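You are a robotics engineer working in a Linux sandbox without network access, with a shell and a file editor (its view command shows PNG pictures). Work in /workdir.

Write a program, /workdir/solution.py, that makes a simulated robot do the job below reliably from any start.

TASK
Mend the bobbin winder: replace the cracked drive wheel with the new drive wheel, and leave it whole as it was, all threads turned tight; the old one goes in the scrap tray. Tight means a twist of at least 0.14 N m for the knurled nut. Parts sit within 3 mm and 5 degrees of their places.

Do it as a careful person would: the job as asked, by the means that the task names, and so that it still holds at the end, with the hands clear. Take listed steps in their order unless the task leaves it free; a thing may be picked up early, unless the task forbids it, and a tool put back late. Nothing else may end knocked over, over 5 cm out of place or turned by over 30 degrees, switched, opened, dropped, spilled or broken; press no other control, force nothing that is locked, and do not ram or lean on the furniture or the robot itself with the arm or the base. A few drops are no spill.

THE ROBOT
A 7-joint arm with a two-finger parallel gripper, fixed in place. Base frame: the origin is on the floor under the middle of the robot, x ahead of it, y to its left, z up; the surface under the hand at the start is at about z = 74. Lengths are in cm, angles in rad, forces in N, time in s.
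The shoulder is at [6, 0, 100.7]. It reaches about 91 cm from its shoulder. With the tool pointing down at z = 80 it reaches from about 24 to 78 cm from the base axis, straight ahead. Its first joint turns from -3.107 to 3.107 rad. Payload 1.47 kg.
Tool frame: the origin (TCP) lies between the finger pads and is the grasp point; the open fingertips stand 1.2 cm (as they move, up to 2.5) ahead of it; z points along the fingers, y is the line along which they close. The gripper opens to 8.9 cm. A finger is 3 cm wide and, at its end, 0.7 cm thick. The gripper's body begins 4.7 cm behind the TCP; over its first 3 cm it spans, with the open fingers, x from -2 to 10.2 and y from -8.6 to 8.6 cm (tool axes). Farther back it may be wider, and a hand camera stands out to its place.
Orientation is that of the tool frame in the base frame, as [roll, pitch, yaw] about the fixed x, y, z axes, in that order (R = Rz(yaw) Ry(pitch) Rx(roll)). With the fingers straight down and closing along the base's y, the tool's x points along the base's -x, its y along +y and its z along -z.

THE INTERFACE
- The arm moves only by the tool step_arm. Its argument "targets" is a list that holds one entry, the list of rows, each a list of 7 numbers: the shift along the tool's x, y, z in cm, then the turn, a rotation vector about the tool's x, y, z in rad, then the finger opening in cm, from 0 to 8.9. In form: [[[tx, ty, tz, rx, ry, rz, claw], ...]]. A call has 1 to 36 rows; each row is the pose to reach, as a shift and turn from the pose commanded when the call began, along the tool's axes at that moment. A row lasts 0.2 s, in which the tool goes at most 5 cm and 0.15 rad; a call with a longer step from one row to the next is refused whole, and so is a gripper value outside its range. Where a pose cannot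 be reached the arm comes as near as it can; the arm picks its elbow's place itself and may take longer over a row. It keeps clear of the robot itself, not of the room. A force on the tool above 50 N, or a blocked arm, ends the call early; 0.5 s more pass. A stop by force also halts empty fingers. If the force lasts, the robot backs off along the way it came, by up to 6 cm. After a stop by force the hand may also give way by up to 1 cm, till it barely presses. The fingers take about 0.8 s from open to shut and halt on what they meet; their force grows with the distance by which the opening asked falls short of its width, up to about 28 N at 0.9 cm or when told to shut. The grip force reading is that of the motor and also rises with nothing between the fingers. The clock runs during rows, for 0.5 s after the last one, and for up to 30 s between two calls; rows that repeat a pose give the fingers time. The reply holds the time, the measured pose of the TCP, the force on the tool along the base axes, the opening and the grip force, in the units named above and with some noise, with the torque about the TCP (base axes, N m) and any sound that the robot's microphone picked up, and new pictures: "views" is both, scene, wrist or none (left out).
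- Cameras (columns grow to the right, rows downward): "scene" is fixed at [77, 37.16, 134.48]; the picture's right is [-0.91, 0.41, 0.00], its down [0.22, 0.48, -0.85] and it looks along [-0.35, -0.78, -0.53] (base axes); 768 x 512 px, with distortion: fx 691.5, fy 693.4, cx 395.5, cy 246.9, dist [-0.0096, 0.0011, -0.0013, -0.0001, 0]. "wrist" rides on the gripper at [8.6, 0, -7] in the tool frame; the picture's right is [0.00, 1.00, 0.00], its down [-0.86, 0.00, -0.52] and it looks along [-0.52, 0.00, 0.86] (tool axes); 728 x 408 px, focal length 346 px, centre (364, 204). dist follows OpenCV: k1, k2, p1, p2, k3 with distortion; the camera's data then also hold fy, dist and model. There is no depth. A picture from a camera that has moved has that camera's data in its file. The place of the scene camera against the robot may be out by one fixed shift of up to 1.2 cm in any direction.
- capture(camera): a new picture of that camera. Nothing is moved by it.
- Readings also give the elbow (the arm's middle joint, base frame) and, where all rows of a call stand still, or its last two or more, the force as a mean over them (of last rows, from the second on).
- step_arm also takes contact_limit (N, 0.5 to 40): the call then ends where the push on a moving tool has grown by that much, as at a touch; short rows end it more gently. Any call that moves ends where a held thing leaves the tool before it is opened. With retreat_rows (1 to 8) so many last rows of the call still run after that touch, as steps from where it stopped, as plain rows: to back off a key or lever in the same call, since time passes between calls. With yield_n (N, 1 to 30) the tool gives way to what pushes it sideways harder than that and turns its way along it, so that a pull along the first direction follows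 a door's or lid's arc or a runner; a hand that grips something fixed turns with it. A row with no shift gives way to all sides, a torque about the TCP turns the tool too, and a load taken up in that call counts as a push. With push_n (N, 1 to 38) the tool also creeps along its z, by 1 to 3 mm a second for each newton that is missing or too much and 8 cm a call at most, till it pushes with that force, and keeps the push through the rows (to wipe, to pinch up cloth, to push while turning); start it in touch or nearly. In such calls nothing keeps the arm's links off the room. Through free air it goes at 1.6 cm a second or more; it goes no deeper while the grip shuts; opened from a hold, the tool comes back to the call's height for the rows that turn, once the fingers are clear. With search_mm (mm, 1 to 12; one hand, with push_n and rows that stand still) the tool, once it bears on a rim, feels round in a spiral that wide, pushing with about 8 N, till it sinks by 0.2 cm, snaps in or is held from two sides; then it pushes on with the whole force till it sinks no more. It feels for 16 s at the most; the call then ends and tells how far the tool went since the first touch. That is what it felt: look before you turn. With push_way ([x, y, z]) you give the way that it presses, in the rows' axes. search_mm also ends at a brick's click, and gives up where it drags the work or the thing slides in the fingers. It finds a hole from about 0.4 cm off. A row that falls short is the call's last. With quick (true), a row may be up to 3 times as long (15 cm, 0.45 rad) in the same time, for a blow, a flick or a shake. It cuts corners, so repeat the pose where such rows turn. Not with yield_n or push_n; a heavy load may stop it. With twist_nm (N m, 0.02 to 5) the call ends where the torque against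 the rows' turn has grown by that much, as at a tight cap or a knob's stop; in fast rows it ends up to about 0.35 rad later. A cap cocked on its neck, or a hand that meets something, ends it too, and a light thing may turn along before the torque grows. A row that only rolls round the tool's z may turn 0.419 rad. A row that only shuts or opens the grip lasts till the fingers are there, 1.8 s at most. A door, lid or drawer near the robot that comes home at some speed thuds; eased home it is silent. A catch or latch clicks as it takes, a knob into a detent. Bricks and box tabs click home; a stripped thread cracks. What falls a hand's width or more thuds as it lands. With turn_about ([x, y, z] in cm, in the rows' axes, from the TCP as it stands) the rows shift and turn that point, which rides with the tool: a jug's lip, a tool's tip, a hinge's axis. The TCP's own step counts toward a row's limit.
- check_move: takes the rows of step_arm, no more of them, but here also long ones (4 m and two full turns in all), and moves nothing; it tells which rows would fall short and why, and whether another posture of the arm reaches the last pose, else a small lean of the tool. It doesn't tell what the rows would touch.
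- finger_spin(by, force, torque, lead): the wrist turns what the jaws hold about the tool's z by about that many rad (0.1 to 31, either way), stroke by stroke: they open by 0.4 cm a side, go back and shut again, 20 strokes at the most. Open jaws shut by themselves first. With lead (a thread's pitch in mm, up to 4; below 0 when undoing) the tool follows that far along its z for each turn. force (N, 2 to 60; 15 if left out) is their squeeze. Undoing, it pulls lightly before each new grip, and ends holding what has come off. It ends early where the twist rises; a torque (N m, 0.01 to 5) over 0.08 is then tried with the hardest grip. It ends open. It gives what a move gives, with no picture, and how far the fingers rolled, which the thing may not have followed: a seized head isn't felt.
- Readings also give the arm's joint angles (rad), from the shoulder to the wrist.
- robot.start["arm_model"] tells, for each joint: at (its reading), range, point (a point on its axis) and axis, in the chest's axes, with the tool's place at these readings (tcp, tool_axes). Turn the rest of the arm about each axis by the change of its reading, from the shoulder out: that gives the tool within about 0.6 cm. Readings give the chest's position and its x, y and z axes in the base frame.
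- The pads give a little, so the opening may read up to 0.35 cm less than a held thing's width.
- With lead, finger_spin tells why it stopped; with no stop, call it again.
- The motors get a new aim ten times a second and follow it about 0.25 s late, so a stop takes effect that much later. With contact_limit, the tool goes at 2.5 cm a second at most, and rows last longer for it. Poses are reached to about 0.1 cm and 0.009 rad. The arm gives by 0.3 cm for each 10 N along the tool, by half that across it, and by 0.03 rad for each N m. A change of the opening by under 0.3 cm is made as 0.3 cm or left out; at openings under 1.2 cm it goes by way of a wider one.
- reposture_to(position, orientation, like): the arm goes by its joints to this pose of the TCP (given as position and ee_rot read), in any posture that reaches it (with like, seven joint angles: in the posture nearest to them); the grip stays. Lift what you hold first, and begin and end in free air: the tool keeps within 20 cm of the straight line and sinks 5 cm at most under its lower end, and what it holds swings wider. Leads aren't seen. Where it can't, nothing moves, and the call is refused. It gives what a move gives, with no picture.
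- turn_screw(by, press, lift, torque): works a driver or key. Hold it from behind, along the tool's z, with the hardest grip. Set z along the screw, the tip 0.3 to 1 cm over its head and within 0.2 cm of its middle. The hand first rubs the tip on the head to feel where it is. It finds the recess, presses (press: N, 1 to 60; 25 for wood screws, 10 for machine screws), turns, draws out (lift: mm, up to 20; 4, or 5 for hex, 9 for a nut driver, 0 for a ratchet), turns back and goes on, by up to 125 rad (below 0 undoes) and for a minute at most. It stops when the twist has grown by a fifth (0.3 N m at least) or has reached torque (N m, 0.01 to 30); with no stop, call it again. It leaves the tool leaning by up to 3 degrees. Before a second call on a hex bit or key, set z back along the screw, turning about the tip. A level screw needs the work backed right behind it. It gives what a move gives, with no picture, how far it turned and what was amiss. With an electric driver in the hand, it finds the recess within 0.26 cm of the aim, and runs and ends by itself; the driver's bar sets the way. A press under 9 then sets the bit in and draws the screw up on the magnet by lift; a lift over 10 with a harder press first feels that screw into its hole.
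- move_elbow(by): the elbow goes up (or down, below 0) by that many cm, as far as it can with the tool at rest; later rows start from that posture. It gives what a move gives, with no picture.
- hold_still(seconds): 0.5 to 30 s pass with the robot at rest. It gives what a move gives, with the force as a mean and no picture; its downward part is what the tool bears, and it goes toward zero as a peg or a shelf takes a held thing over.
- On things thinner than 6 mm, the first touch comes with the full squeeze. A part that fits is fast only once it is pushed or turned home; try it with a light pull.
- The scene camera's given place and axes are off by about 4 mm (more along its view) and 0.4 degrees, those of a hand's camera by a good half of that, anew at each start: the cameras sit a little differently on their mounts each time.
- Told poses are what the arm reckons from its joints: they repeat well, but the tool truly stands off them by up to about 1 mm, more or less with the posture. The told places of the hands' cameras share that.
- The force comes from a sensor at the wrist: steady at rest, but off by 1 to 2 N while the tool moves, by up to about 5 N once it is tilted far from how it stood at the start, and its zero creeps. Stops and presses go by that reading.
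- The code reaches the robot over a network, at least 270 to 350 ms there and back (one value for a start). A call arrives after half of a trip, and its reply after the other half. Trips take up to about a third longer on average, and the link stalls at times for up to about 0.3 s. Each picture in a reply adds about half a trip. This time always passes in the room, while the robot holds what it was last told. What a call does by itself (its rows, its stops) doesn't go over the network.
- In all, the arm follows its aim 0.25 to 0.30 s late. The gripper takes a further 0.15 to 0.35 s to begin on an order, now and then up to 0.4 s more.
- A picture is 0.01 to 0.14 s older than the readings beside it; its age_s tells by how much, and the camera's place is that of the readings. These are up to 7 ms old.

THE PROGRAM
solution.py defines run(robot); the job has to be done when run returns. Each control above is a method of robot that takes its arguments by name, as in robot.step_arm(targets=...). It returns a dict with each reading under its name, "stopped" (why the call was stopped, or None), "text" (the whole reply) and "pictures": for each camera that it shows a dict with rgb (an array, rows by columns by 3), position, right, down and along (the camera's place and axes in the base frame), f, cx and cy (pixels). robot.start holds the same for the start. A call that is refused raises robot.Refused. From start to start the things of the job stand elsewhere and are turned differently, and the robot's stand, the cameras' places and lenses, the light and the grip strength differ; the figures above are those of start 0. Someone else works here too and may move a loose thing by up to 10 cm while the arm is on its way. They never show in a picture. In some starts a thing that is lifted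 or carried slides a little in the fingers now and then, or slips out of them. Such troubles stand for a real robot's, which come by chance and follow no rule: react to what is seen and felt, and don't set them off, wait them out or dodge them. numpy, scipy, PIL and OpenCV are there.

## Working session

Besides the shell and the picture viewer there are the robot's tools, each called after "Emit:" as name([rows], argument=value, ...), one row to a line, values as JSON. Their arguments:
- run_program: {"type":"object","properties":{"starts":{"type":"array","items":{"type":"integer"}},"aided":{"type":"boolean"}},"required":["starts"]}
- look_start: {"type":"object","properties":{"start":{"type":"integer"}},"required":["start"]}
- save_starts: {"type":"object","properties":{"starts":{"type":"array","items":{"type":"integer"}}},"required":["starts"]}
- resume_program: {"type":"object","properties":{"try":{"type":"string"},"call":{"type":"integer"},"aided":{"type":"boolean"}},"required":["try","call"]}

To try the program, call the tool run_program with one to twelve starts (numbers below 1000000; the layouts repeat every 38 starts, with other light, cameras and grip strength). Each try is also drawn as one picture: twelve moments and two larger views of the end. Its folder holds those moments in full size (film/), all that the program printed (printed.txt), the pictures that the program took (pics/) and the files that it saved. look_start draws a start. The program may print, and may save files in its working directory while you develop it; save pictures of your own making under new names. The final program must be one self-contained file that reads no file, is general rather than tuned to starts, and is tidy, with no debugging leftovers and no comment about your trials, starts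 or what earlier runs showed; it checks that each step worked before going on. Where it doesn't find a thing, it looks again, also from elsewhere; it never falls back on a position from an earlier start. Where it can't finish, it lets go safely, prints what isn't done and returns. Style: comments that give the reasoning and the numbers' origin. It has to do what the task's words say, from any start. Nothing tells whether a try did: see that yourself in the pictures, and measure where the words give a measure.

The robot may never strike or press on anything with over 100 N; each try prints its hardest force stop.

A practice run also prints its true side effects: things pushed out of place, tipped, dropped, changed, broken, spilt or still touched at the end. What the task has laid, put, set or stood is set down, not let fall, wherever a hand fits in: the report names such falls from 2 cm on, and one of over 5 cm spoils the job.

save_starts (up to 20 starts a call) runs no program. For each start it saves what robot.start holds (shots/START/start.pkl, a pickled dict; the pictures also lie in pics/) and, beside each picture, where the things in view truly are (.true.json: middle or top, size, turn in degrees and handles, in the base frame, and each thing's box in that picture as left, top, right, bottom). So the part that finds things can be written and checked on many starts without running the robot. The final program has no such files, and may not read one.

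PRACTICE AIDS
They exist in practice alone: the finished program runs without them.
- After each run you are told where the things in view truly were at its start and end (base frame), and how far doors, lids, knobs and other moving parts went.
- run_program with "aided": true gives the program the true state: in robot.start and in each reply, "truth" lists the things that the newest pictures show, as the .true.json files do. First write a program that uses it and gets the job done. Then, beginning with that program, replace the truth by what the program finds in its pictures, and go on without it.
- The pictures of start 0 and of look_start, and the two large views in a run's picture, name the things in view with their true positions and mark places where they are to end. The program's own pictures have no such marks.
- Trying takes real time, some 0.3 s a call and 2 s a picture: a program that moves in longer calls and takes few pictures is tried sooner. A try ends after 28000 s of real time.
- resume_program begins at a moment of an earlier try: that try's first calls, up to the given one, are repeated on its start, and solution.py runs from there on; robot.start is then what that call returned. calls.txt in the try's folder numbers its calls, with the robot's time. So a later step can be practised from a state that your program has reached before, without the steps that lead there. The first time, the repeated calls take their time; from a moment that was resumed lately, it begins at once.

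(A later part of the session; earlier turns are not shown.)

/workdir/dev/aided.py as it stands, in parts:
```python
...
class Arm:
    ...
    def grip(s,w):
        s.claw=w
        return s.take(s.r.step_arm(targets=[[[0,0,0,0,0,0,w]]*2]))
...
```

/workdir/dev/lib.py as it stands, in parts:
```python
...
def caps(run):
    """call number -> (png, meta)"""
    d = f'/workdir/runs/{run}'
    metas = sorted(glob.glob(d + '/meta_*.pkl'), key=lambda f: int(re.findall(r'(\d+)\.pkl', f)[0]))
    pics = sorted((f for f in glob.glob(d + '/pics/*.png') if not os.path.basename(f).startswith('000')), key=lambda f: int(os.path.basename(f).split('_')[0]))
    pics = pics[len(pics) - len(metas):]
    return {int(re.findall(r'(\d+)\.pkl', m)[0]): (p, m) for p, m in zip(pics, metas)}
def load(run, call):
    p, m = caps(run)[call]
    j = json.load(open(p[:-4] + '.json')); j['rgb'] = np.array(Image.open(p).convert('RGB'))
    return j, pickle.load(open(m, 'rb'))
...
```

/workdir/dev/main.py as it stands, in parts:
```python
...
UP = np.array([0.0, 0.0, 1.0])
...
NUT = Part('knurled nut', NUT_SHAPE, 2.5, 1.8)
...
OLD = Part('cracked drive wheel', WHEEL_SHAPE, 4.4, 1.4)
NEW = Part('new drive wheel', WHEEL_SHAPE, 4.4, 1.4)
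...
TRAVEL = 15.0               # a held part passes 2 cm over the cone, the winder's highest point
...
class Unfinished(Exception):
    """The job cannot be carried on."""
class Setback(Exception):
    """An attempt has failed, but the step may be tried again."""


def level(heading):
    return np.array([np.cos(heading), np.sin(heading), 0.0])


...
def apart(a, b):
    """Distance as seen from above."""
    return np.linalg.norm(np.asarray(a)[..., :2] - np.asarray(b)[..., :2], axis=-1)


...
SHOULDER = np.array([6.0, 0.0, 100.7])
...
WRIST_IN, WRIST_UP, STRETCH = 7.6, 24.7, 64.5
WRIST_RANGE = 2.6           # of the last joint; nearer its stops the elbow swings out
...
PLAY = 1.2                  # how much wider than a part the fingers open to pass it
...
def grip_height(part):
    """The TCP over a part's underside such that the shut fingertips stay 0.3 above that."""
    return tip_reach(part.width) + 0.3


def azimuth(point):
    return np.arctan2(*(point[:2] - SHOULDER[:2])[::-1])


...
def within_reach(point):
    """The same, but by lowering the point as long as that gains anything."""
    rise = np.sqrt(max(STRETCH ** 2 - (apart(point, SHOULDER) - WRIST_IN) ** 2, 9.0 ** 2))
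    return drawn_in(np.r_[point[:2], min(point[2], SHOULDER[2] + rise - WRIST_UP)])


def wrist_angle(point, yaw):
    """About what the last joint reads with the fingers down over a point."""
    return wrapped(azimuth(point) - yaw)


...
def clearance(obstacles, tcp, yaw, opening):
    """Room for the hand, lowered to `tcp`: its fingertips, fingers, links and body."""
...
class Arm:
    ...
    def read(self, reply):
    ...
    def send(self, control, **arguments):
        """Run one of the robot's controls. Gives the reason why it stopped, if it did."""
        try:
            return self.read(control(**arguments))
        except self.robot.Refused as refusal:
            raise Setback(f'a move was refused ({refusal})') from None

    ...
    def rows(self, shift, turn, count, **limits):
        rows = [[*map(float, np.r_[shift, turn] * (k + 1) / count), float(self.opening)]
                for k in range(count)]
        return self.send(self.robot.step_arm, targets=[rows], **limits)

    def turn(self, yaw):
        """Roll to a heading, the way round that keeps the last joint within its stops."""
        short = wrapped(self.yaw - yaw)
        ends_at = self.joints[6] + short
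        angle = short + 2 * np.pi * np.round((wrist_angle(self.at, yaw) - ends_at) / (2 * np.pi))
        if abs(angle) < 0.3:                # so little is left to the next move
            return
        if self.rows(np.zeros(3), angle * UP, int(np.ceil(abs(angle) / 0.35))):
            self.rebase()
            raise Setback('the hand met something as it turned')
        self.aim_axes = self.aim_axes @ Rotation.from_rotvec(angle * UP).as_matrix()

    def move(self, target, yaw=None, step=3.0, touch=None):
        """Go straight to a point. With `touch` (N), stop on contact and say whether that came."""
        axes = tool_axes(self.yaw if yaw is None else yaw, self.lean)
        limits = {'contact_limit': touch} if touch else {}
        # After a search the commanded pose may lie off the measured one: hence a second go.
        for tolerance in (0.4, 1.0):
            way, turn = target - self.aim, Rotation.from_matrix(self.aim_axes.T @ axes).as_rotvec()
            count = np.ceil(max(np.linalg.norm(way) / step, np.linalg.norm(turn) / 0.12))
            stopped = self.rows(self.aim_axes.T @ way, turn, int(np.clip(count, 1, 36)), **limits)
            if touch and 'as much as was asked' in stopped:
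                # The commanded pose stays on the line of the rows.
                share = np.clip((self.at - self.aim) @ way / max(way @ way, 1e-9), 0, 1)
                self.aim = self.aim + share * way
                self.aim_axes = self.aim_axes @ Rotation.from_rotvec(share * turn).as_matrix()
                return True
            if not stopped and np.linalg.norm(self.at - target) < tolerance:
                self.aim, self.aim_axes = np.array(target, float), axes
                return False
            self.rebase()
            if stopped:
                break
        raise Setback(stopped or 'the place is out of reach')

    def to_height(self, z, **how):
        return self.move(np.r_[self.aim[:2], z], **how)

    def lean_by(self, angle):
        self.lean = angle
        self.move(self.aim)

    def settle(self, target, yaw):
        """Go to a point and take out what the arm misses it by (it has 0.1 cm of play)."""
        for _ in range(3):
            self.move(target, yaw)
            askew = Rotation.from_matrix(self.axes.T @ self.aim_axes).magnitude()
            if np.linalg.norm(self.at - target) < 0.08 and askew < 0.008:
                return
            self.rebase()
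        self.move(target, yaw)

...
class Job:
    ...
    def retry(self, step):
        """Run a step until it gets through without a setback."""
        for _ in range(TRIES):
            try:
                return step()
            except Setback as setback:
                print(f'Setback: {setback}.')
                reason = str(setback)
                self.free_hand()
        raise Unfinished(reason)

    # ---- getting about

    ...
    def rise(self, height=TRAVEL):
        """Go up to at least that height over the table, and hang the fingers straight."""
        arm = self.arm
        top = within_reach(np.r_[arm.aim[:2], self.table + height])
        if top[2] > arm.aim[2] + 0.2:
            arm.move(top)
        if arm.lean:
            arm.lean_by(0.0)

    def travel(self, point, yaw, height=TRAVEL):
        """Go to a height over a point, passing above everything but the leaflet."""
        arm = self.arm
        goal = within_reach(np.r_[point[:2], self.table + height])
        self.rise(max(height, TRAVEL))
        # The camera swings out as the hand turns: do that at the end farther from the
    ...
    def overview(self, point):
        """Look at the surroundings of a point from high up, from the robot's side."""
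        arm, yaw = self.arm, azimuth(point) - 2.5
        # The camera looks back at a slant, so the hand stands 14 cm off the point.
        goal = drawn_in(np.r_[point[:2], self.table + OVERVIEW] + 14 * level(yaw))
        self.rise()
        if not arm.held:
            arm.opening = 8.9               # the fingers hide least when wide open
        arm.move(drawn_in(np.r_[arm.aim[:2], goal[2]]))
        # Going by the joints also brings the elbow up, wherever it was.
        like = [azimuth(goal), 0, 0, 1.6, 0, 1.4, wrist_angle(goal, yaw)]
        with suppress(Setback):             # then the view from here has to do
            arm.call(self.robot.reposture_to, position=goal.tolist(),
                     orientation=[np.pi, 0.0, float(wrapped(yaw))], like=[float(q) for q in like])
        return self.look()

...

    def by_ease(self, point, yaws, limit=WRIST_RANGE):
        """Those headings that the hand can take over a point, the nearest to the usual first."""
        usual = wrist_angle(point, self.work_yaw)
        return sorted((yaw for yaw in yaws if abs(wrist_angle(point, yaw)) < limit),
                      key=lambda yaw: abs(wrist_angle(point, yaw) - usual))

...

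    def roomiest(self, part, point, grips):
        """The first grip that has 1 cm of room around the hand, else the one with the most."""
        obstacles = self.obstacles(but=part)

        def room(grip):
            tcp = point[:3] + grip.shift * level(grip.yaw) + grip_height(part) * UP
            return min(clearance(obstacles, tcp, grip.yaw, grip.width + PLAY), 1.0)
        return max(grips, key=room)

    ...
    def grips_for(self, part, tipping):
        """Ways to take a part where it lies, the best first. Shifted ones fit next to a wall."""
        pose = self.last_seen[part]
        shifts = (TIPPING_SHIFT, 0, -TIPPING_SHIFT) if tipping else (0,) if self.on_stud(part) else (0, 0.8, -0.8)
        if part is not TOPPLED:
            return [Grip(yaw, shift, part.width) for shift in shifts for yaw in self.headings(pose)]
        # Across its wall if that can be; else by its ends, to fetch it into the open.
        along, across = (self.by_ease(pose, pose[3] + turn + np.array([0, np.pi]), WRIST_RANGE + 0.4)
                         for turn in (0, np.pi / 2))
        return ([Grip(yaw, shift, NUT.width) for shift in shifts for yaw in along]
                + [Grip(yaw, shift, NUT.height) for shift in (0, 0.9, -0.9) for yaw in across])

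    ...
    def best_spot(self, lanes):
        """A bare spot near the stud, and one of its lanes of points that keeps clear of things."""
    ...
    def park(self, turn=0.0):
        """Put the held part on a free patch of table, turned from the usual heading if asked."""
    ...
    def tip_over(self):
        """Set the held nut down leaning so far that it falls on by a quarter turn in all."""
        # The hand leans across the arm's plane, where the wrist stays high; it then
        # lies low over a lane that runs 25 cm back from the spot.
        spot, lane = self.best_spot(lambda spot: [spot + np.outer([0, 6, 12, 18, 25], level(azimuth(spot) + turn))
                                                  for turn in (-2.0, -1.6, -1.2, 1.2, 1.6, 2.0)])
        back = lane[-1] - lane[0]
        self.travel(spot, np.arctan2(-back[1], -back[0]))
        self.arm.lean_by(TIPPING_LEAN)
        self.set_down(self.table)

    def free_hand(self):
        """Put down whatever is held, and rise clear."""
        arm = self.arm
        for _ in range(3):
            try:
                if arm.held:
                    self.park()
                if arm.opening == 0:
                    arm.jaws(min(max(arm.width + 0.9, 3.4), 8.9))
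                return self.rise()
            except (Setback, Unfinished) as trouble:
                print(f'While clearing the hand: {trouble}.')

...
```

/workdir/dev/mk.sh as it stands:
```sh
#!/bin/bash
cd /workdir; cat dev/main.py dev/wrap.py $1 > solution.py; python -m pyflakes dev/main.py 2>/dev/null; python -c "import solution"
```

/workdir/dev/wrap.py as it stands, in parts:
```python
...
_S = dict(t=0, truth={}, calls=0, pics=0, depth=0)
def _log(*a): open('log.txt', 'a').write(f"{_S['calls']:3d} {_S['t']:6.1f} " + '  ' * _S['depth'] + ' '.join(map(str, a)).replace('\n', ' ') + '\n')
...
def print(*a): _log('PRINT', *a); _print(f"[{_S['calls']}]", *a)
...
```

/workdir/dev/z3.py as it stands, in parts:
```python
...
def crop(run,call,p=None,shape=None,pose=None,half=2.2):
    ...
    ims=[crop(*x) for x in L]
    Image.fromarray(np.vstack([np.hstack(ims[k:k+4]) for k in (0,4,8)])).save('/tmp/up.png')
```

```bash
cd /workdir && cat > dev/t8.py <<'E'
import sys; sys.path.insert(0,'dev'); import lib, numpy as np, glob, os, pickle
for d in sorted(glob.glob('runs/01[4-8]*')):
    run=os.path.basename(d); line=run
    for c,(p,m) in lib.caps(run).items():
        m=pickle.load(open(m,'rb'))
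        if m['cam']!='wrist': continue
        for n,w in (('knurled nut',2.5),('new drive wheel',4.35),('cracked drive wheel',4.35)):
            t=m['truth'].get(n)
            if t and abs(m['w']-w)<0.25 and np.linalg.norm(m['at']-t['centre'])<4: line+=f" {n[:3]}{(m['at']-t['centre'])[2]:.1f}/t{t['tilt']}"
    print(line)
E
python dev/t8.py
```

```text
014_start101 cra2.1/t0 cra2.2/t0 cra2.1/t0 cra2.1/t0 cra2.2/t1
014_start102
014_start103 cra2.0/t0 new2.0/t0 new1.9/t0 new1.9/t0 new1.9/t1 knu1.9/t0 knu1.8/t0 knu1.9/t0
014_start104
014_start105 cra2.0/t0 new2.0/t1 new2.0/t1 new1.9/t1 new2.0/t1 new1.9/t1 new2.0/t1 knu1.8/t0 knu1.9/t0 knu1.7/t0 knu1.8/t0 knu1.7/t0
014_start106 cra1.9/t0 new2.0/t1 new2.0/t0 new2.0/t0 new2.0/t0 knu1.8/t0 knu1.8/t0 knu1.8/t0 knu1.9/t0
014_start107 cra2.1/t0 new2.0/t0 new2.0/t0 new1.9/t0 new1.9/t0 new2.0/t0 knu1.9/t0 knu1.8/t0 knu1.9/t0 knu1.8/t0 knu1.9/t0
014_start108 cra2.0/t0 new2.0/t0 new2.0/t0 new2.0/t0 new1.9/t0 new1.9/t0 knu1.8/t0 knu1.8/t0 knu1.8/t0 knu1.8/t0 knu1.8/t0
014_start109
014_start47
014_start7 cra1.9/t1 new2.0/t1 new2.1/t1 new2.0/t1 new2.0/t0 knu1.9/t0 knu1.9/t0 knu1.8/t0 knu1.9/t0 knu1.9/t0 knu1.9/t0 knu1.8/t0
014_start74 cra2.0/t0 new2.0/t0 new2.0/t0 new2.0/t0 new2.0/t0 new2.0/t0 new2.0/t0 knu1.9/t0 knu1.9/t0 knu2.0/t0 knu2.0/t0 knu2.0/t0
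015_start101 cra2.2/t0 new2.2/t1 new2.0/t1 new2.0/t1 new2.1/t1 new2.2/t0 new2.2/t0 new2.2/t0 new2.2/t0 new2.2/t0 new2.1/t0 new2.1/t0 new2.1/t0 new2.1/t0 new2.1/t0 new2.2/t0 new2.1/t0 new2.2/t0 new2.2/t0
015_start105 cra2.1/t1 new2.2/t1 new2.2/t1 new2.2/t1 new2.2/t0 knu1.8/t0 knu1.9/t0 knu1.7/t0 knu1.8/t0 knu1.8/t0
015_start110 cra2.1/t0 new2.1/t1 new2.1/t1 new2.1/t1 new2.1/t1 new2.1/t1 knu2.0/t0 knu2.0/t0 knu2.0/t0
015_start111 cra2.1/t0 new2.0/t1 new1.9/t1 new2.0/t1 knu1.8/t0 knu1.9/t0 knu1.9/t0
015_start112 cra2.1/t0 new2.0/t0 new2.0/t0 new2.0/t0 new2.1/t0 new2.0/t0 new2.0/t0 knu1.8/t0 knu1.7/t0 knu1.8/t0 knu1.8/t0
015_start113 cra2.0/t0 new2.0/t0 new2.0/t0 new2.0/t0 new2.0/t0 new2.0/t0 knu1.7/t0 knu1.7/t0 knu1.7/t0 knu1.6/t6 knu1.8/t0 knu1.8/t0 knu1.8/t0
015_start114 cra2.0/t0 new2.0/t1 new2.0/t1 new2.0/t1 new1.9/t0 new1.9/t0 knu1.8/t0 knu1.8/t0 knu1.9/t0
015_start115 cra2.2/t0 new2.1/t0 new1.9/t0 new2.0/t0 new2.0/t0 new2.0/t1 knu1.8/t0 knu1.9/t0 knu1.9/t0
015_start116 cra2.0/t0 new2.1/t1 new2.0/t1 new2.0/t1 new2.0/t1 new2.0/t0 knu1.9/t0 knu1.8/t0 knu1.8/t0
015_start117 cra2.0/t0 new2.1/t0 new2.2/t0 new2.1/t0 new2.1/t0 knu1.8/t0 knu1.9/t0 knu1.9/t0 knu1.9/t0
015_start118 cra2.1/t0 new2.0/t0 new2.1/t0 new2.0/t0 new2.0/t0 new2.0/t0 knu1.8/t0 knu1.7/t0 knu1.9/t2
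015_start47 cra1.9/t0 new2.1/t0 new2.0/t0 new2.0/t0 knu1.4/t0 knu1.5/t0 knu1.4/t0
016_start101
017_start109 cra2.0/t1 new1.9/t0 new2.6/t0 new2.6/t0 knu1.3/t90 knu1.4/t90 knu1.9/t0 knu1.8/t0 knu1.8/t0
017_start114 knu1.5/t90
017_start116 cra2.1/t0 new2.1/t1 new2.1/t1 new2.0/t1 new2.0/t1 new2.1/t0 knu1.9/t0 knu2.0/t0 knu1.9/t0 knu1.9/t0 knu2.0/t0
017_start117 knu1.2/t90 knu1.5/t90 cra2.1/t1 new2.0/t1 new2.0/t1 new2.1/t1 new2.1/t0 knu1.4/t90 knu1.5/t90 knu1.8/t0 knu1.9/t0 knu1.8/t0
018_start114
018_start119 knu1.3/t90 cra2.0/t1 new2.0/t1 new1.9/t1 new2.0/t1 knu1.7/t0 knu1.7/t0 knu1.7/t0
018_start120 knu1.4/t90 cra2.0/t0 new1.9/t0 new2.0/t0 new2.0/t0 new2.0/t0 knu1.6/t90 knu1.8/t0 knu1.7/t0 knu1.7/t0
018_start121 knu1.4/t90 cra2.0/t0 new2.0/t1 new2.0/t1 new2.0/t1 new2.0/t0 knu1.4/t90 knu1.5/t90 knu1.8/t0 knu1.8/t0 knu1.8/t0
018_start122 knu1.4/t90 knu1.5/t90
018_start123 cra2.1/t0 new2.0/t0 new2.0/t0 new2.0/t0 knu1.7/t0 knu1.6/t0 knu1.7/t0
018_start124 knu1.3/t90 knu1.5/t90
018_start125 knu1.5/t90
```

```bash
cd /workdir && python - <<'E'
s=open('dev/main.py').read()
def rep(a,b,n=1):
    global s
    assert s.count(a)==n,(a,s.count(a))
    s=s.replace(a,b)
rep('''    """An attempt has failed, but the step may be tried again."""
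''','''    """An attempt has failed, but the step may be tried again."""


class Balked(Setback):
    """The arm did not get where it was sent."""
''')
rep("raise Setback(f'a move was refused","raise Balked(f'a move was refused")
rep("raise Setback('the hand met something as it turned')","raise Balked('the hand met something as it turned')")
rep("raise Setback(stopped or 'the place is out of reach')","raise Balked(stopped or 'the place is out of reach')")
rep("with suppress(Setback):             # then the view","with suppress(Balked):              # then the view")
rep("""        top = within_reach(np.r_[arm.aim[:2], self.table + height])
        if top[2] > arm.aim[2] + 0.2:
            arm.move(top)
        if arm.lean:
            arm.lean_by(0.0)
""","""        if arm.lean:
            with suppress(Balked):          # the leaning hand may have stretched the arm
                arm.to_height(max(arm.aim[2], self.table + 9))
            arm.lean_by(0.0)
        top = within_reach(np.r_[arm.aim[:2], self.table + height])
        if top[2] > arm.aim[2] + 0.2:
            arm.move(top)
""")
old=s[s.index("        # The hand leans across the arm's plane"):s.index("        back = lane[-1] - lane[0]")]
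rep(old,"""        # The hand leans across the arm's plane, where the elbow stays high. It then lies
        # low over a lane that runs 25 cm back from the spot, with the wrist at its end.
        def lanes(spot):
            ends = (spot + 25 * level(azimuth(spot) + turn) for turn in (-2.0, -1.6, -1.2, 1.2, 1.6, 2.0))
            return [np.linspace(spot, end, 5) for end in ends if apart(end, SHOULDER) < STRETCH - 2]
        spot, lane = self.best_spot(lanes)
""")
old=s[s.index("        for _ in range(3):\n            try:\n                if arm.held:"):s.index("                if arm.opening == 0:")]
rep(old,"""        for last_try in (False, False, True):
            try:
                if arm.held and last_try:   # onto whatever is below
                    arm.to_height(self.table + grip_height(arm.held) - 0.8, step=0.3, touch=3)
                elif arm.held:
                    self.park()
""")
rep("""                self.free_hand()
        raise Unfinished(reason)""","""                self.free_hand()
            if self.arm.held:
                break
        raise Unfinished(reason)""")
rep("""    with suppress(Setback):
        job.rise(TRAVEL + 8)""","""    with suppress(Balked):
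        job.rise(TRAVEL + 8)""")
open('dev/main.py','w').write(s)
E
cat > dev/x_drop.py <<'E'

# dev test: let the wheels fall on purpose somewhere along their way
import random as _rnd
_tr = Job.travel
def travel(self, point, yaw, height=TRAVEL):
    arm = self.arm
    if arm.held in (OLD, NEW) and not _S.get(arm.held.name):
        _S[arm.held.name] = True
        r = _rnd.Random(str(self.winder) + arm.held.name)
        share = min(max(r.uniform(-0.2, 1.2), 0), 1)
        self.rise(); arm.move(within_reach(np.r_[arm.aim[:2] + share * (point[:2] - arm.aim[:2]), self.table + TRAVEL]))
        _log('DROP', arm.held.name, share, arm.at)
        arm.opening = 4.9; arm.rows(np.zeros(3), np.zeros(3), 2)
        arm.opening = 0; arm.rows(np.zeros(3), np.zeros(3), 2)
    return _tr(self, point, yaw, height)
Job.travel = travel
E
dev/mk.sh dev/x_drop.py
```

```text
(no output)
```

Emit:
run_program(starts=[101,110,126,127,128,129,130,131], aided=true)

```text
start 101: the program ran to its end; ended at 295 s after 95 calls; force stops 0; side effects: none; picture: runs/019_start101/film.png
truly, at the start (base frame, cm): new drive wheel middle [63.0, -19.5, 76.8], turned -52.0 degrees; knurled nut middle [49.9, -28.6, 82.5], turned -135.0 degrees; cracked drive wheel middle [49.9, -28.6, 80.9], turned -135.0 degrees; winder scrap top [36.4, -48.4, 74.4], turned -144.0 degrees; scrap tray middle [36.4, -48.4, 75.5], turned -144.0 degrees; bobbin winder middle [46.3, -32.2, 79.0], turned -135.0 degrees
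truly, at the end (base frame, cm): new drive wheel middle [63.0, -19.5, 76.8], turned -52.0 degrees; knurled nut middle [42.2, -16.1, 74.9], turned 77.0 degrees; cracked drive wheel middle [60.3, -37.4, 76.2], turned -30.0 degrees; winder scrap top [36.4, -48.4, 74.4], turned -144.0 degrees; leaflet middle [62.9, -56.5, 87.3], turned -125.0 degrees; bobbin winder middle [46.3, -32.2, 79.0], turned -135.0 degrees; scrap tray middle [36.4, -48.4, 75.5], turned -144.0 degrees; peg block middle [63.0, -19.5, 75.3], turned -142.0 degrees
[79] Setback: the cracked drive wheel slipped out of the fingers.
[94] Stopped, as the cracked drive wheel is not to be seen. Not done: scrapping the cracked wheel, fitting the new wheel, tightening the nut.

start 110: the program ran to its end; ended at 294 s after 94 calls; force stops 0; side effects: winder worn was dropped, not set down; picture: runs/019_start110/film.png
truly, at the start (base frame, cm): new drive wheel middle [72.0, -27.3, 76.8], turned -29.0 degrees; knurled nut middle [60.5, -32.1, 82.5], turned -135.0 degrees; cracked drive wheel middle [60.5, -32.1, 80.9], turned -135.0 degrees; winder scrap top [42.6, -48.4, 74.4], turned -152.0 degrees; scrap tray middle [42.6, -48.4, 75.5], turned -152.0 degrees
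truly, at the end (base frame, cm): new drive wheel middle [72.0, -27.3, 76.8], turned -29.0 degrees; knurled nut middle [55.2, -18.1, 74.9], turned 67.0 degrees; cracked drive wheel middle [43.5, -47.6, 76.6], turned 134.0 degrees; winder scrap top [42.6, -48.4, 74.4], turned -152.0 degrees; bobbin winder middle [56.9, -35.7, 79.0], turned -135.0 degrees; leaflet middle [73.9, -57.4, 87.3], turned -114.0 degrees; scrap tray middle [42.6, -48.4, 75.5], turned -152.0 degrees; peg block middle [72.0, -27.3, 75.3], turned -119.0 degrees
[78] Setback: the cracked drive wheel slipped out of the fingers.
[94] Stopped, as the cracked drive wheel is not to be seen. Not done: scrapping the cracked wheel, fitting the new wheel, tightening the nut.

start 126: the program ran to its end; ended at 478 s after 201 calls; force stops 0; side effects: winder worn was dropped, not set down; picture: runs/019_start126/film.png
truly, at the start (base frame, cm): new drive wheel middle [67.6, -20.4, 76.8], turned -66.0 degrees; knurled nut middle [64.0, -35.7, 82.5], turned -135.0 degrees; cracked drive wheel middle [64.0, -35.7, 80.9], turned -135.0 degrees; winder scrap top [41.0, -49.7, 74.4], turned -154.0 degrees; peg block middle [67.6, -20.4, 75.3], turned -156.0 degrees; bobbin winder middle [60.5, -39.2, 79.0], turned -135.0 degrees; scrap tray middle [41.0, -49.7, 75.5], turned -154.0 degrees
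truly, at the end (base frame, cm): new drive wheel middle [68.1, -20.7, 77.0], turned -66.0 degrees; knurled nut middle [54.3, -24.5, 74.9], turned 46.0 degrees; cracked drive wheel middle [41.7, -49.6, 75.1], turned -135.0 degrees; winder scrap top [41.0, -49.7, 74.4], turned -154.0 degrees; peg block middle [67.6, -20.4, 75.3], turned -156.0 degrees; bobbin winder middle [60.5, -39.2, 79.0], turned -135.0 degrees; leaflet middle [83.1, -53.5, 87.3], turned -141.0 degrees
[80] Setback: the cracked drive wheel slipped out of the fingers.
[110] Setback: the new drive wheel slipped out of the fingers.
[139] Setback: the new drive wheel is not where it was.
[166] Setback: the new drive wheel is not where it was.
[201] Stopped, as the new drive wheel is not to be seen. Not done: fitting the new wheel, tightening the nut.

start 127: the program ran to its end; ended at 377 s after 139 calls; force stops 0; side effects: winder worn was dropped, not set down; picture: runs/019_start127/film.png
truly, at the start (base frame, cm): new drive wheel middle [62.1, -24.7, 76.8], turned -50.0 degrees; knurled nut middle [53.4, -39.2, 82.5], turned -135.0 degrees; cracked drive wheel middle [53.4, -39.2, 80.9], turned -135.0 degrees; winder scrap top [33.7, -52.1, 74.4], turned -147.0 degrees; scrap tray middle [33.7, -52.1, 75.5], turned -147.0 degrees
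truly, at the end (base frame, cm): new drive wheel middle [62.1, -24.7, 76.8], turned -50.0 degrees; knurled nut middle [40.7, -28.7, 74.9], turned 50.0 degrees; cracked drive wheel middle [42.8, -35.9, 74.7], turned -173.0 degrees; winder scrap top [33.7, -52.1, 74.4], turned -147.0 degrees; bobbin winder middle [49.8, -42.8, 79.0], turned -135.0 degrees; scrap tray middle [33.7, -52.1, 75.5], turned -147.0 degrees; peg block middle [62.1, -24.7, 75.3], turned -140.0 degrees; leaflet middle [63.1, -70.7, 87.3], turned -149.0 degrees
[82] Setback: the cracked drive wheel slipped out of the fingers.
[98] Setback: the fingers have no room around the cracked drive wheel.
[111] Setback: the fingers have no room around the cracked drive wheel.
[124] Setback: the fingers have no room around the cracked drive wheel.
[137] Setback: the fingers have no room around the cracked drive wheel.
[139] Stopped, as the fingers have no room around the cracked drive wheel. Not done: scrapping the cracked wheel, fitting the new wheel, tightening the nut.

start 128: the program ran to its end; ended at 301 s after 100 calls; force stops 0; side effects: winder worn was dropped, not set down; picture: runs/019_start128/film.png
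truly, at the start (base frame, cm): new drive wheel middle [62.6, -23.7, 76.8], turned -71.0 degrees; knurled nut middle [53.4, -32.2, 82.5], turned -135.0 degrees; cracked drive wheel middle [53.4, -32.2, 80.9], turned -135.0 degrees; winder scrap top [34.4, -49.8, 74.4], turned -152.0 degrees; bobbin winder middle [49.9, -35.7, 79.0], turned -135.0 degrees; peg block middle [62.6, -23.7, 75.3], turned -161.0 degrees
truly, at the end (base frame, cm): new drive wheel middle [62.6, -23.7, 76.8], turned -71.0 degrees; knurled nut middle [45.8, -19.5, 74.9], turned 81.0 degrees; cracked drive wheel middle [36.6, -47.6, 76.4], turned 53.0 degrees; winder scrap top [34.4, -49.8, 74.4], turned -152.0 degrees; bobbin winder middle [49.9, -35.7, 79.0], turned -135.0 degrees; leaflet middle [72.4, -56.2, 87.3], turned -153.0 degrees; scrap tray middle [34.4, -49.8, 75.5], turned -152.0 degrees; peg block middle [62.6, -23.7, 75.3], turned -161.0 degrees
[79] Setback: the cracked drive wheel slipped out of the fingers.
[100] Stopped, as the cracked drive wheel is not to be seen. Not done: scrapping the cracked wheel, fitting the new wheel, tightening the nut.

start 129: the program ran to its end; ended at 434 s after 168 calls; force stops 0; side effects: none; picture: runs/019_start129/film.png
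truly, at the start (base frame, cm): new drive wheel middle [52.0, -30.8, 76.8], turned -63.0 degrees; knurled nut middle [56.9, -42.8, 82.5], turned -135.0 degrees; cracked drive wheel middle [56.9, -42.8, 80.9], turned -135.0 degrees; winder scrap top [34.5, -59.0, 74.4], turned -138.0 degrees; peg block middle [52.0, -30.8, 75.3], turned -153.0 degrees; bobbin winder middle [53.4, -46.3, 79.0], turned -135.0 degrees; scrap tray middle [34.5, -59.0, 75.5], turned -138.0 degrees
truly, at the end (base frame, cm): new drive wheel middle [55.9, -40.2, 80.4], turned -61.0 degrees; knurled nut middle [42.7, -38.0, 74.9], turned 36.0 degrees; cracked drive wheel middle [33.9, -59.7, 75.1], turned -125.0 degrees; winder scrap top [34.5, -59.0, 74.4], turned -138.0 degrees; bobbin winder middle [53.4, -46.3, 79.0], turned -135.0 degrees; peg block middle [52.1, -30.9, 75.3], turned -153.0 degrees; leaflet middle [79.0, -54.8, 87.3], turned -126.0 degrees; scrap tray middle [34.5, -59.0, 75.5], turned -138.0 degrees
[77] Setback: the cracked drive wheel slipped out of the fingers.
[131] Setback: the new drive wheel slipped out of the fingers.
[168] Stopped, as the new drive wheel is not to be seen. Not done: fitting the new wheel, tightening the nut.

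start 130: the program ran to its end; ended at 370 s after 126 calls; force stops 0; side effects: winder worn was dropped, not set down; picture: runs/019_start130/film.png
truly, at the start (base frame, cm): new drive wheel middle [66.3, -29.8, 76.8], turned -35.0 degrees; knurled nut middle [60.5, -39.2, 82.5], turned -135.0 degrees; cracked drive wheel middle [60.5, -39.2, 80.9], turned -135.0 degrees; winder scrap top [41.3, -52.5, 74.4], turned -133.0 degrees; scrap tray middle [41.3, -52.5, 75.5], turned -133.0 degrees
truly, at the end (base frame, cm): new drive wheel middle [64.4, -33.0, 75.9], turned -32.0 degrees; knurled nut middle [46.4, -34.1, 74.9], turned 45.0 degrees; cracked drive wheel middle [41.3, -52.4, 75.1], turned -135.0 degrees; winder scrap top [41.3, -52.5, 74.4], turned -133.0 degrees; bobbin winder middle [56.9, -42.8, 79.0], turned -135.0 degrees; scrap tray middle [41.3, -52.5, 75.5], turned -133.0 degrees; leaflet middle [68.0, -64.6, 87.3], turned -122.0 degrees; peg block middle [66.3, -29.7, 75.3], turned -125.0 degrees
[78] Setback: the cracked drive wheel slipped out of the fingers.
[105] Setback: the new drive wheel slipped out of the fingers.
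[126] Stopped, as the new drive wheel is not to be seen. Not done: fitting the new wheel, tightening the nut.

start 131: the program ran to its end; ended at 593 s after 193 calls; force stops 0; side effects: winder worn was dropped, not set down; picture: runs/019_start131/film.png
truly, at the start (base frame, cm): new drive wheel middle [48.3, -33.1, 76.8], turned -68.0 degrees; knurled nut middle [56.9, -42.8, 82.5], turned -135.0 degrees; cracked drive wheel middle [56.9, -42.8, 80.9], turned -135.0 degrees; winder scrap top [37.5, -56.2, 74.4], turned -143.0 degrees; peg block middle [48.3, -33.1, 75.3], turned -158.0 degrees; bobbin winder middle [53.4, -46.3, 79.0], turned -135.0 degrees
truly, at the end (base frame, cm): new drive wheel middle [56.9, -42.7, 80.9], turned -66.0 degrees; knurled nut middle [56.8, -42.6, 82.5], turned 40.0 degrees; cracked drive wheel middle [38.5, -56.5, 75.1], turned -137.0 degrees; winder scrap top [37.5, -56.2, 74.4], turned -143.0 degrees; bobbin winder middle [53.3, -46.2, 79.0], turned -134.0 degrees; peg block middle [48.3, -33.1, 75.3], turned -158.0 degrees; leaflet middle [77.4, -52.7, 87.3], turned -126.0 degrees; scrap tray middle [37.5, -56.2, 75.5], turned -143.0 degrees
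[79] Setback: the cracked drive wheel slipped out of the fingers.
[108] Setback: the new drive wheel slipped out of the fingers.
[193] The new wheel is on, the nut is tight and the cracked wheel is in the scrap tray.
```

```bash
cd /workdir && awk '$1>=82 && $1<=99' runs/019_start127/log.txt | cut -c1-170; python - <<'E'
import sys; sys.path.insert(0,'dev'); from z3 import *
import pickle
ims=[]
for run,name in (('101','cracked'),('110','cracked'),('128','cracked'),('126','new'),('129','new'),('130','new')):
    run='019_start'+run; C=lib.caps(run); name+=' drive wheel'
    d=[int(l.split()[0]) for l in open(f'runs/{run}/log.txt') if 'DROP '+name in l][0]
    cs=[c for c in C if c>d][:4]
    for c in cs:
        t=pickle.load(open(C[c][1],'rb'))['truth'][name]; im=crop(run,c,t['centre'],half=4.5); cv2.putText(im,f"tilt {t['tilt']}",(4,34),0,0.6,(255,255,0)); ims.append(cv2.resize(im,(200,200),interpolation=cv2.INTER_AREA))
Image.fromarray(np.vstack([np.hstack(ims[k:k+8]) for k in (0,8,16)])).save('/tmp/up.png')
print(t)
E
```

```text
 82  282.3   PRINT Setback: the cracked drive wheel slipped out of the fingers.
 82  282.3   free_hand
 83  284.1   find cracked
 83  284.1     overview [ 53.3  -39.23  80.27   3.93]
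 85  288.9       > reposture_to [39.28, -38.53, 110.04] w 8.88 F [0.1, 0.3, -0.5] Tz 0.0 
 86  288.9     case_in = [ 49.67 -42.75  79.06   0.78]
 86  288.9     sightings cracked [ 42.8  -36.03  74.24   0.  ] q0.76 [ 42.25 -36.13  76.17  -0.24] q0.85   true [ 42.8 -35.9  74. ] tilt 0
 86  288.9     clear_view = 3.93
 91  297.1     sightings cracked [ 42.76 -35.93  74.09   0.  ] q0.82   true [ 42.8 -35.9  74. ] tilt 0
 91  297.1   find = cracked   true [ 42.8 -35.9  74. ] tilt 0
 91  297.1   pick cracked
 91  297.1     roomiest = grip(540,0.8,4.4)
 91  297.1     clear_view = 9.42
 91  297.1     locate cracked 9.42 5.60
 96  304.8       measure wheel = [ 42.74 -35.94  74.15   0.  ] q0.85
 98  310.1       measure wheel = [ 42.71 -35.93  74.08  -0.  ] q0.79
 98  310.1   PRINT Setback: the fingers have no room around the cracked drive wheel.
 98  310.1   free_hand
 99  312.5   find cracked
 99  312.5     clear_view = 3.93
{'name': 'new drive wheel', 'centre': [64.4, -33.0, 75.9], 'size': [4.4, 4.4, 1.4], 'yaw': -32.0, 'tilt': 36, 'foot_top_z': [73.9, 77.8]}
```

View /tmp/up.png

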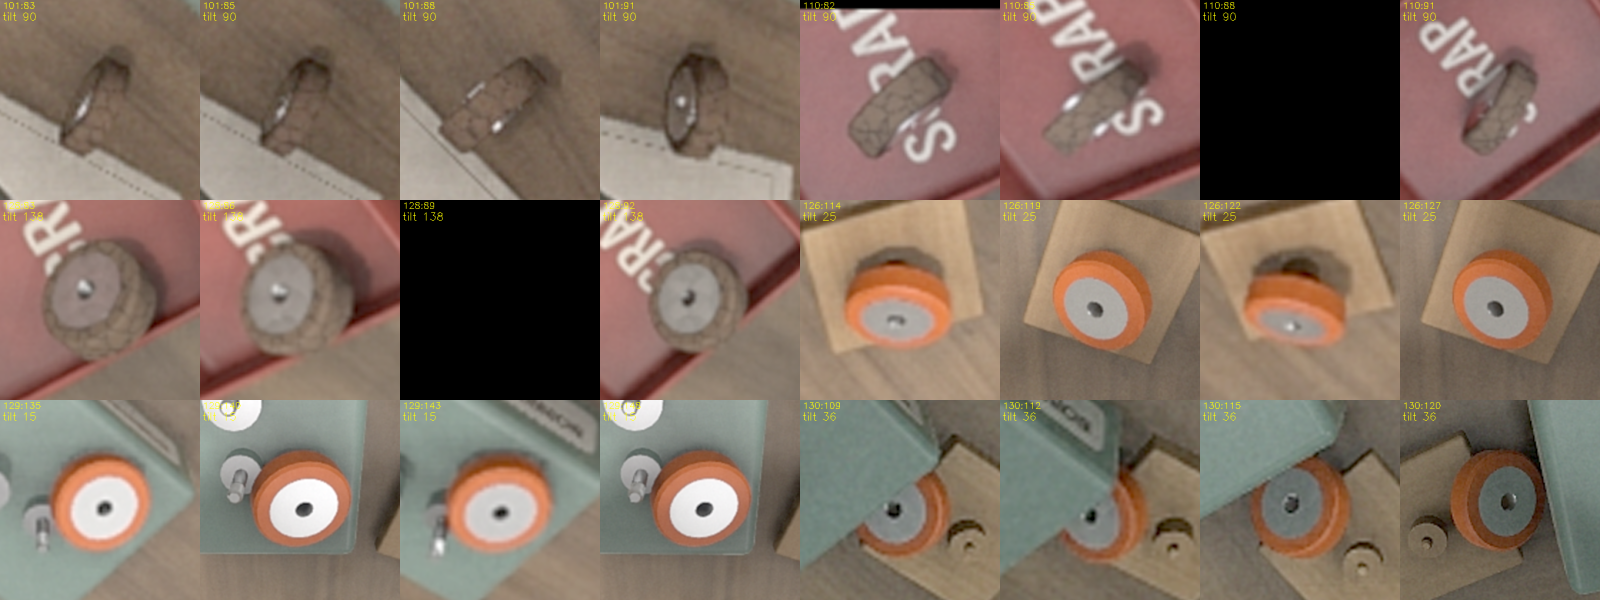

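```bash
cd /workdir && python - <<'E'
import pickle
st=pickle.load(open('shots/0/start.pkl','rb')); print([j['range'] for j in st['arm_model']['joints']] if 'joints' in st['arm_model'] else st['arm_model'])
s=open('dev/main.py').read()
def rep(a,b,n=1):
    global s
    assert s.count(a)==n,(a,s.count(a))
    s=s.replace(a,b)
old=s[s.index("    def by_ease("):s.index("    def roomiest(")]
rep(old,'''    def by_ease(self, point, yaws):
        """Headings for the hand over a point: the nearest to the usual first, awkward ones last."""
        usual = wrist_angle(point, self.work_yaw)
        return sorted(yaws, key=lambda yaw: (abs(wrist_angle(point, yaw)) > WRIST_RANGE,
                                             abs(wrist_angle(point, yaw) - usual)))

    def headings(self, point):
        """Headings to choose from, every 15 degrees; over the stud there is only the usual one."""
        count = 1 if apart(point, self.winder) < 0.5 else 24
        return self.by_ease(point, self.work_yaw + np.arange(count) * np.pi / 12)

''')
rep("""        along, across = (self.by_ease(pose, pose[3] + turn + np.array([0, np.pi]), WRIST_RANGE + 0.4)
                         for turn in (0, np.pi / 2))
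""","""        along, across = (self.by_ease(pose, pose[3] + turn + np.array([0, np.pi])) for turn in (0, np.pi / 2))
""")
open('dev/main.py','w').write(s)
E
grep -n "headings(" dev/main.py
cat > dev/x_dropnut.py <<'E'

# dev test: let the nut fall on purpose somewhere along both of its ways
import random as _rnd
_tr = Job.travel
def travel(self, point, yaw, height=TRAVEL):
    arm = self.arm
    key = 'back' if apart(point, self.winder if self.winder is not None else 9 * UP) < 0.5 else 'out'
    if arm.held is NUT and not _S.get(key):
        _S[key] = True
        r = _rnd.Random(str(self.winder) + key)
        share = min(max(r.uniform(-0.15, 1.15), 0), 1)
        self.rise(); arm.move(within_reach(np.r_[arm.aim[:2] + share * (point[:2] - arm.aim[:2]), self.table + TRAVEL]))
        _log('DROP', arm.held.name, share, arm.at)
        arm.opening = 2.9; arm.rows(np.array([r.uniform(-2, 2), r.uniform(-2, 2), 0]), np.array([0, r.uniform(-.2, .2), 0]), 3)
        arm.opening = 0; arm.rows(np.zeros(3), np.zeros(3), 2)
    return _tr(self, point, yaw, height)
Job.travel = travel
E
dev/mk.sh dev/x_dropnut.py
```

```text
{'at': [-1.42663, -0.40998, 0.00541, 2.31867, 0.00192, 1.23342, 1.71845], 'range': [[-3.05433, 3.05433], [-2.02458, 2.05949], [-3.05433, 3.05433], [-0.05236, 3.15905], [-3.05433, 3.05433], [-1.65806, 3.10669], [-3.05433, 3.05433]], 'point': [[6.0, 0.0, 0.0], [6.0, 0.0, 0.0], [4.32, 11.56, 26.87], [5.04, 6.8, 28.96], [10.21, -27.7, 24.92], [10.21, -27.7, 24.92], [11.33, -35.21, 15.21]], 'axis': [[0.0, 0.0, 1.0], [0.9896, 0.1436, 0.0], [-0.0572, 0.3945, 0.9171], [0.9889, 0.1485, -0.0022], [0.1394, -0.9331, -0.3316], [0.989, 0.1479, -0.0003], [-0.0004, 0.0005, -1.0]], 'slides': [False, False, False, False, False, False, False], 'tcp': [11.33, -35.2, 0.24], 'tool_axes':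 [[-1.0, -0.0008, 0.0004], [-0.0008, 1.0, 0.0005], [-0.0004, 0.0005, -1.0]]}
783:    def headings(self, point):
925:            self.travel(pose, self.clear_view(part, pose, self.headings(pose)), TRAVEL + 1)
946:                grips = [Grip(yaw, 0, OLD.width) for yaw in self.headings(self.tray)]
963:            return [Grip(yaw, shift, part.width) for shift in shifts for yaw in self.headings(pose)]
991:        self.locate(part, self.clear_view(part, pose, [grip.yaw] + self.headings(pose)), grip.width + PLAY)
1056:        yaws = sorted(self.headings(spot), key=lambda yaw: abs(wrapped(yaw - self.work_yaw - turn)))
```

```bash
cd /workdir && python - <<'E'
s=open('dev/main.py').read()
def rep(a,b,n=1):
    global s
    assert s.count(a)==n,(a,s.count(a))
    s=s.replace(a,b)
rep("""            return min(clearance(obstacles, tcp, grip.yaw, grip.width + PLAY), 1.0)
""","""            enough = 1.0 if abs(wrist_angle(tcp, grip.yaw)) < WRIST_RANGE else 0.3
            return min(clearance(obstacles, tcp, grip.yaw, grip.width + PLAY), enough)
""")
rep('''"""The first grip that has 1 cm of room around the hand, else the one with the most."""''','''"""The first grip with 1 cm of room around the hand, else the best; awkward ones at need."""''')
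rep('''        """Headings for the hand over a point: the nearest to the usual first, awkward ones last."""
        usual = wrist_angle(point, self.work_yaw)
        return sorted(yaws, key=lambda yaw: (abs(wrist_angle(point, yaw)) > WRIST_RANGE,
                                             abs(wrist_angle(point, yaw) - usual)))
''','''        """Headings for the hand over a point: the nearest to the usual first, awkward ones last."""
        def effort(yaw):
            angle = wrist_angle(point, yaw)
            return abs(angle) > WRIST_RANGE, abs(angle - wrist_angle(point, self.work_yaw))
        return sorted(yaws, key=effort)
''')
open('dev/main.py','w').write(s)
E
dev/mk.sh dev/x_dropnut.py
```

```text
(no output)
```

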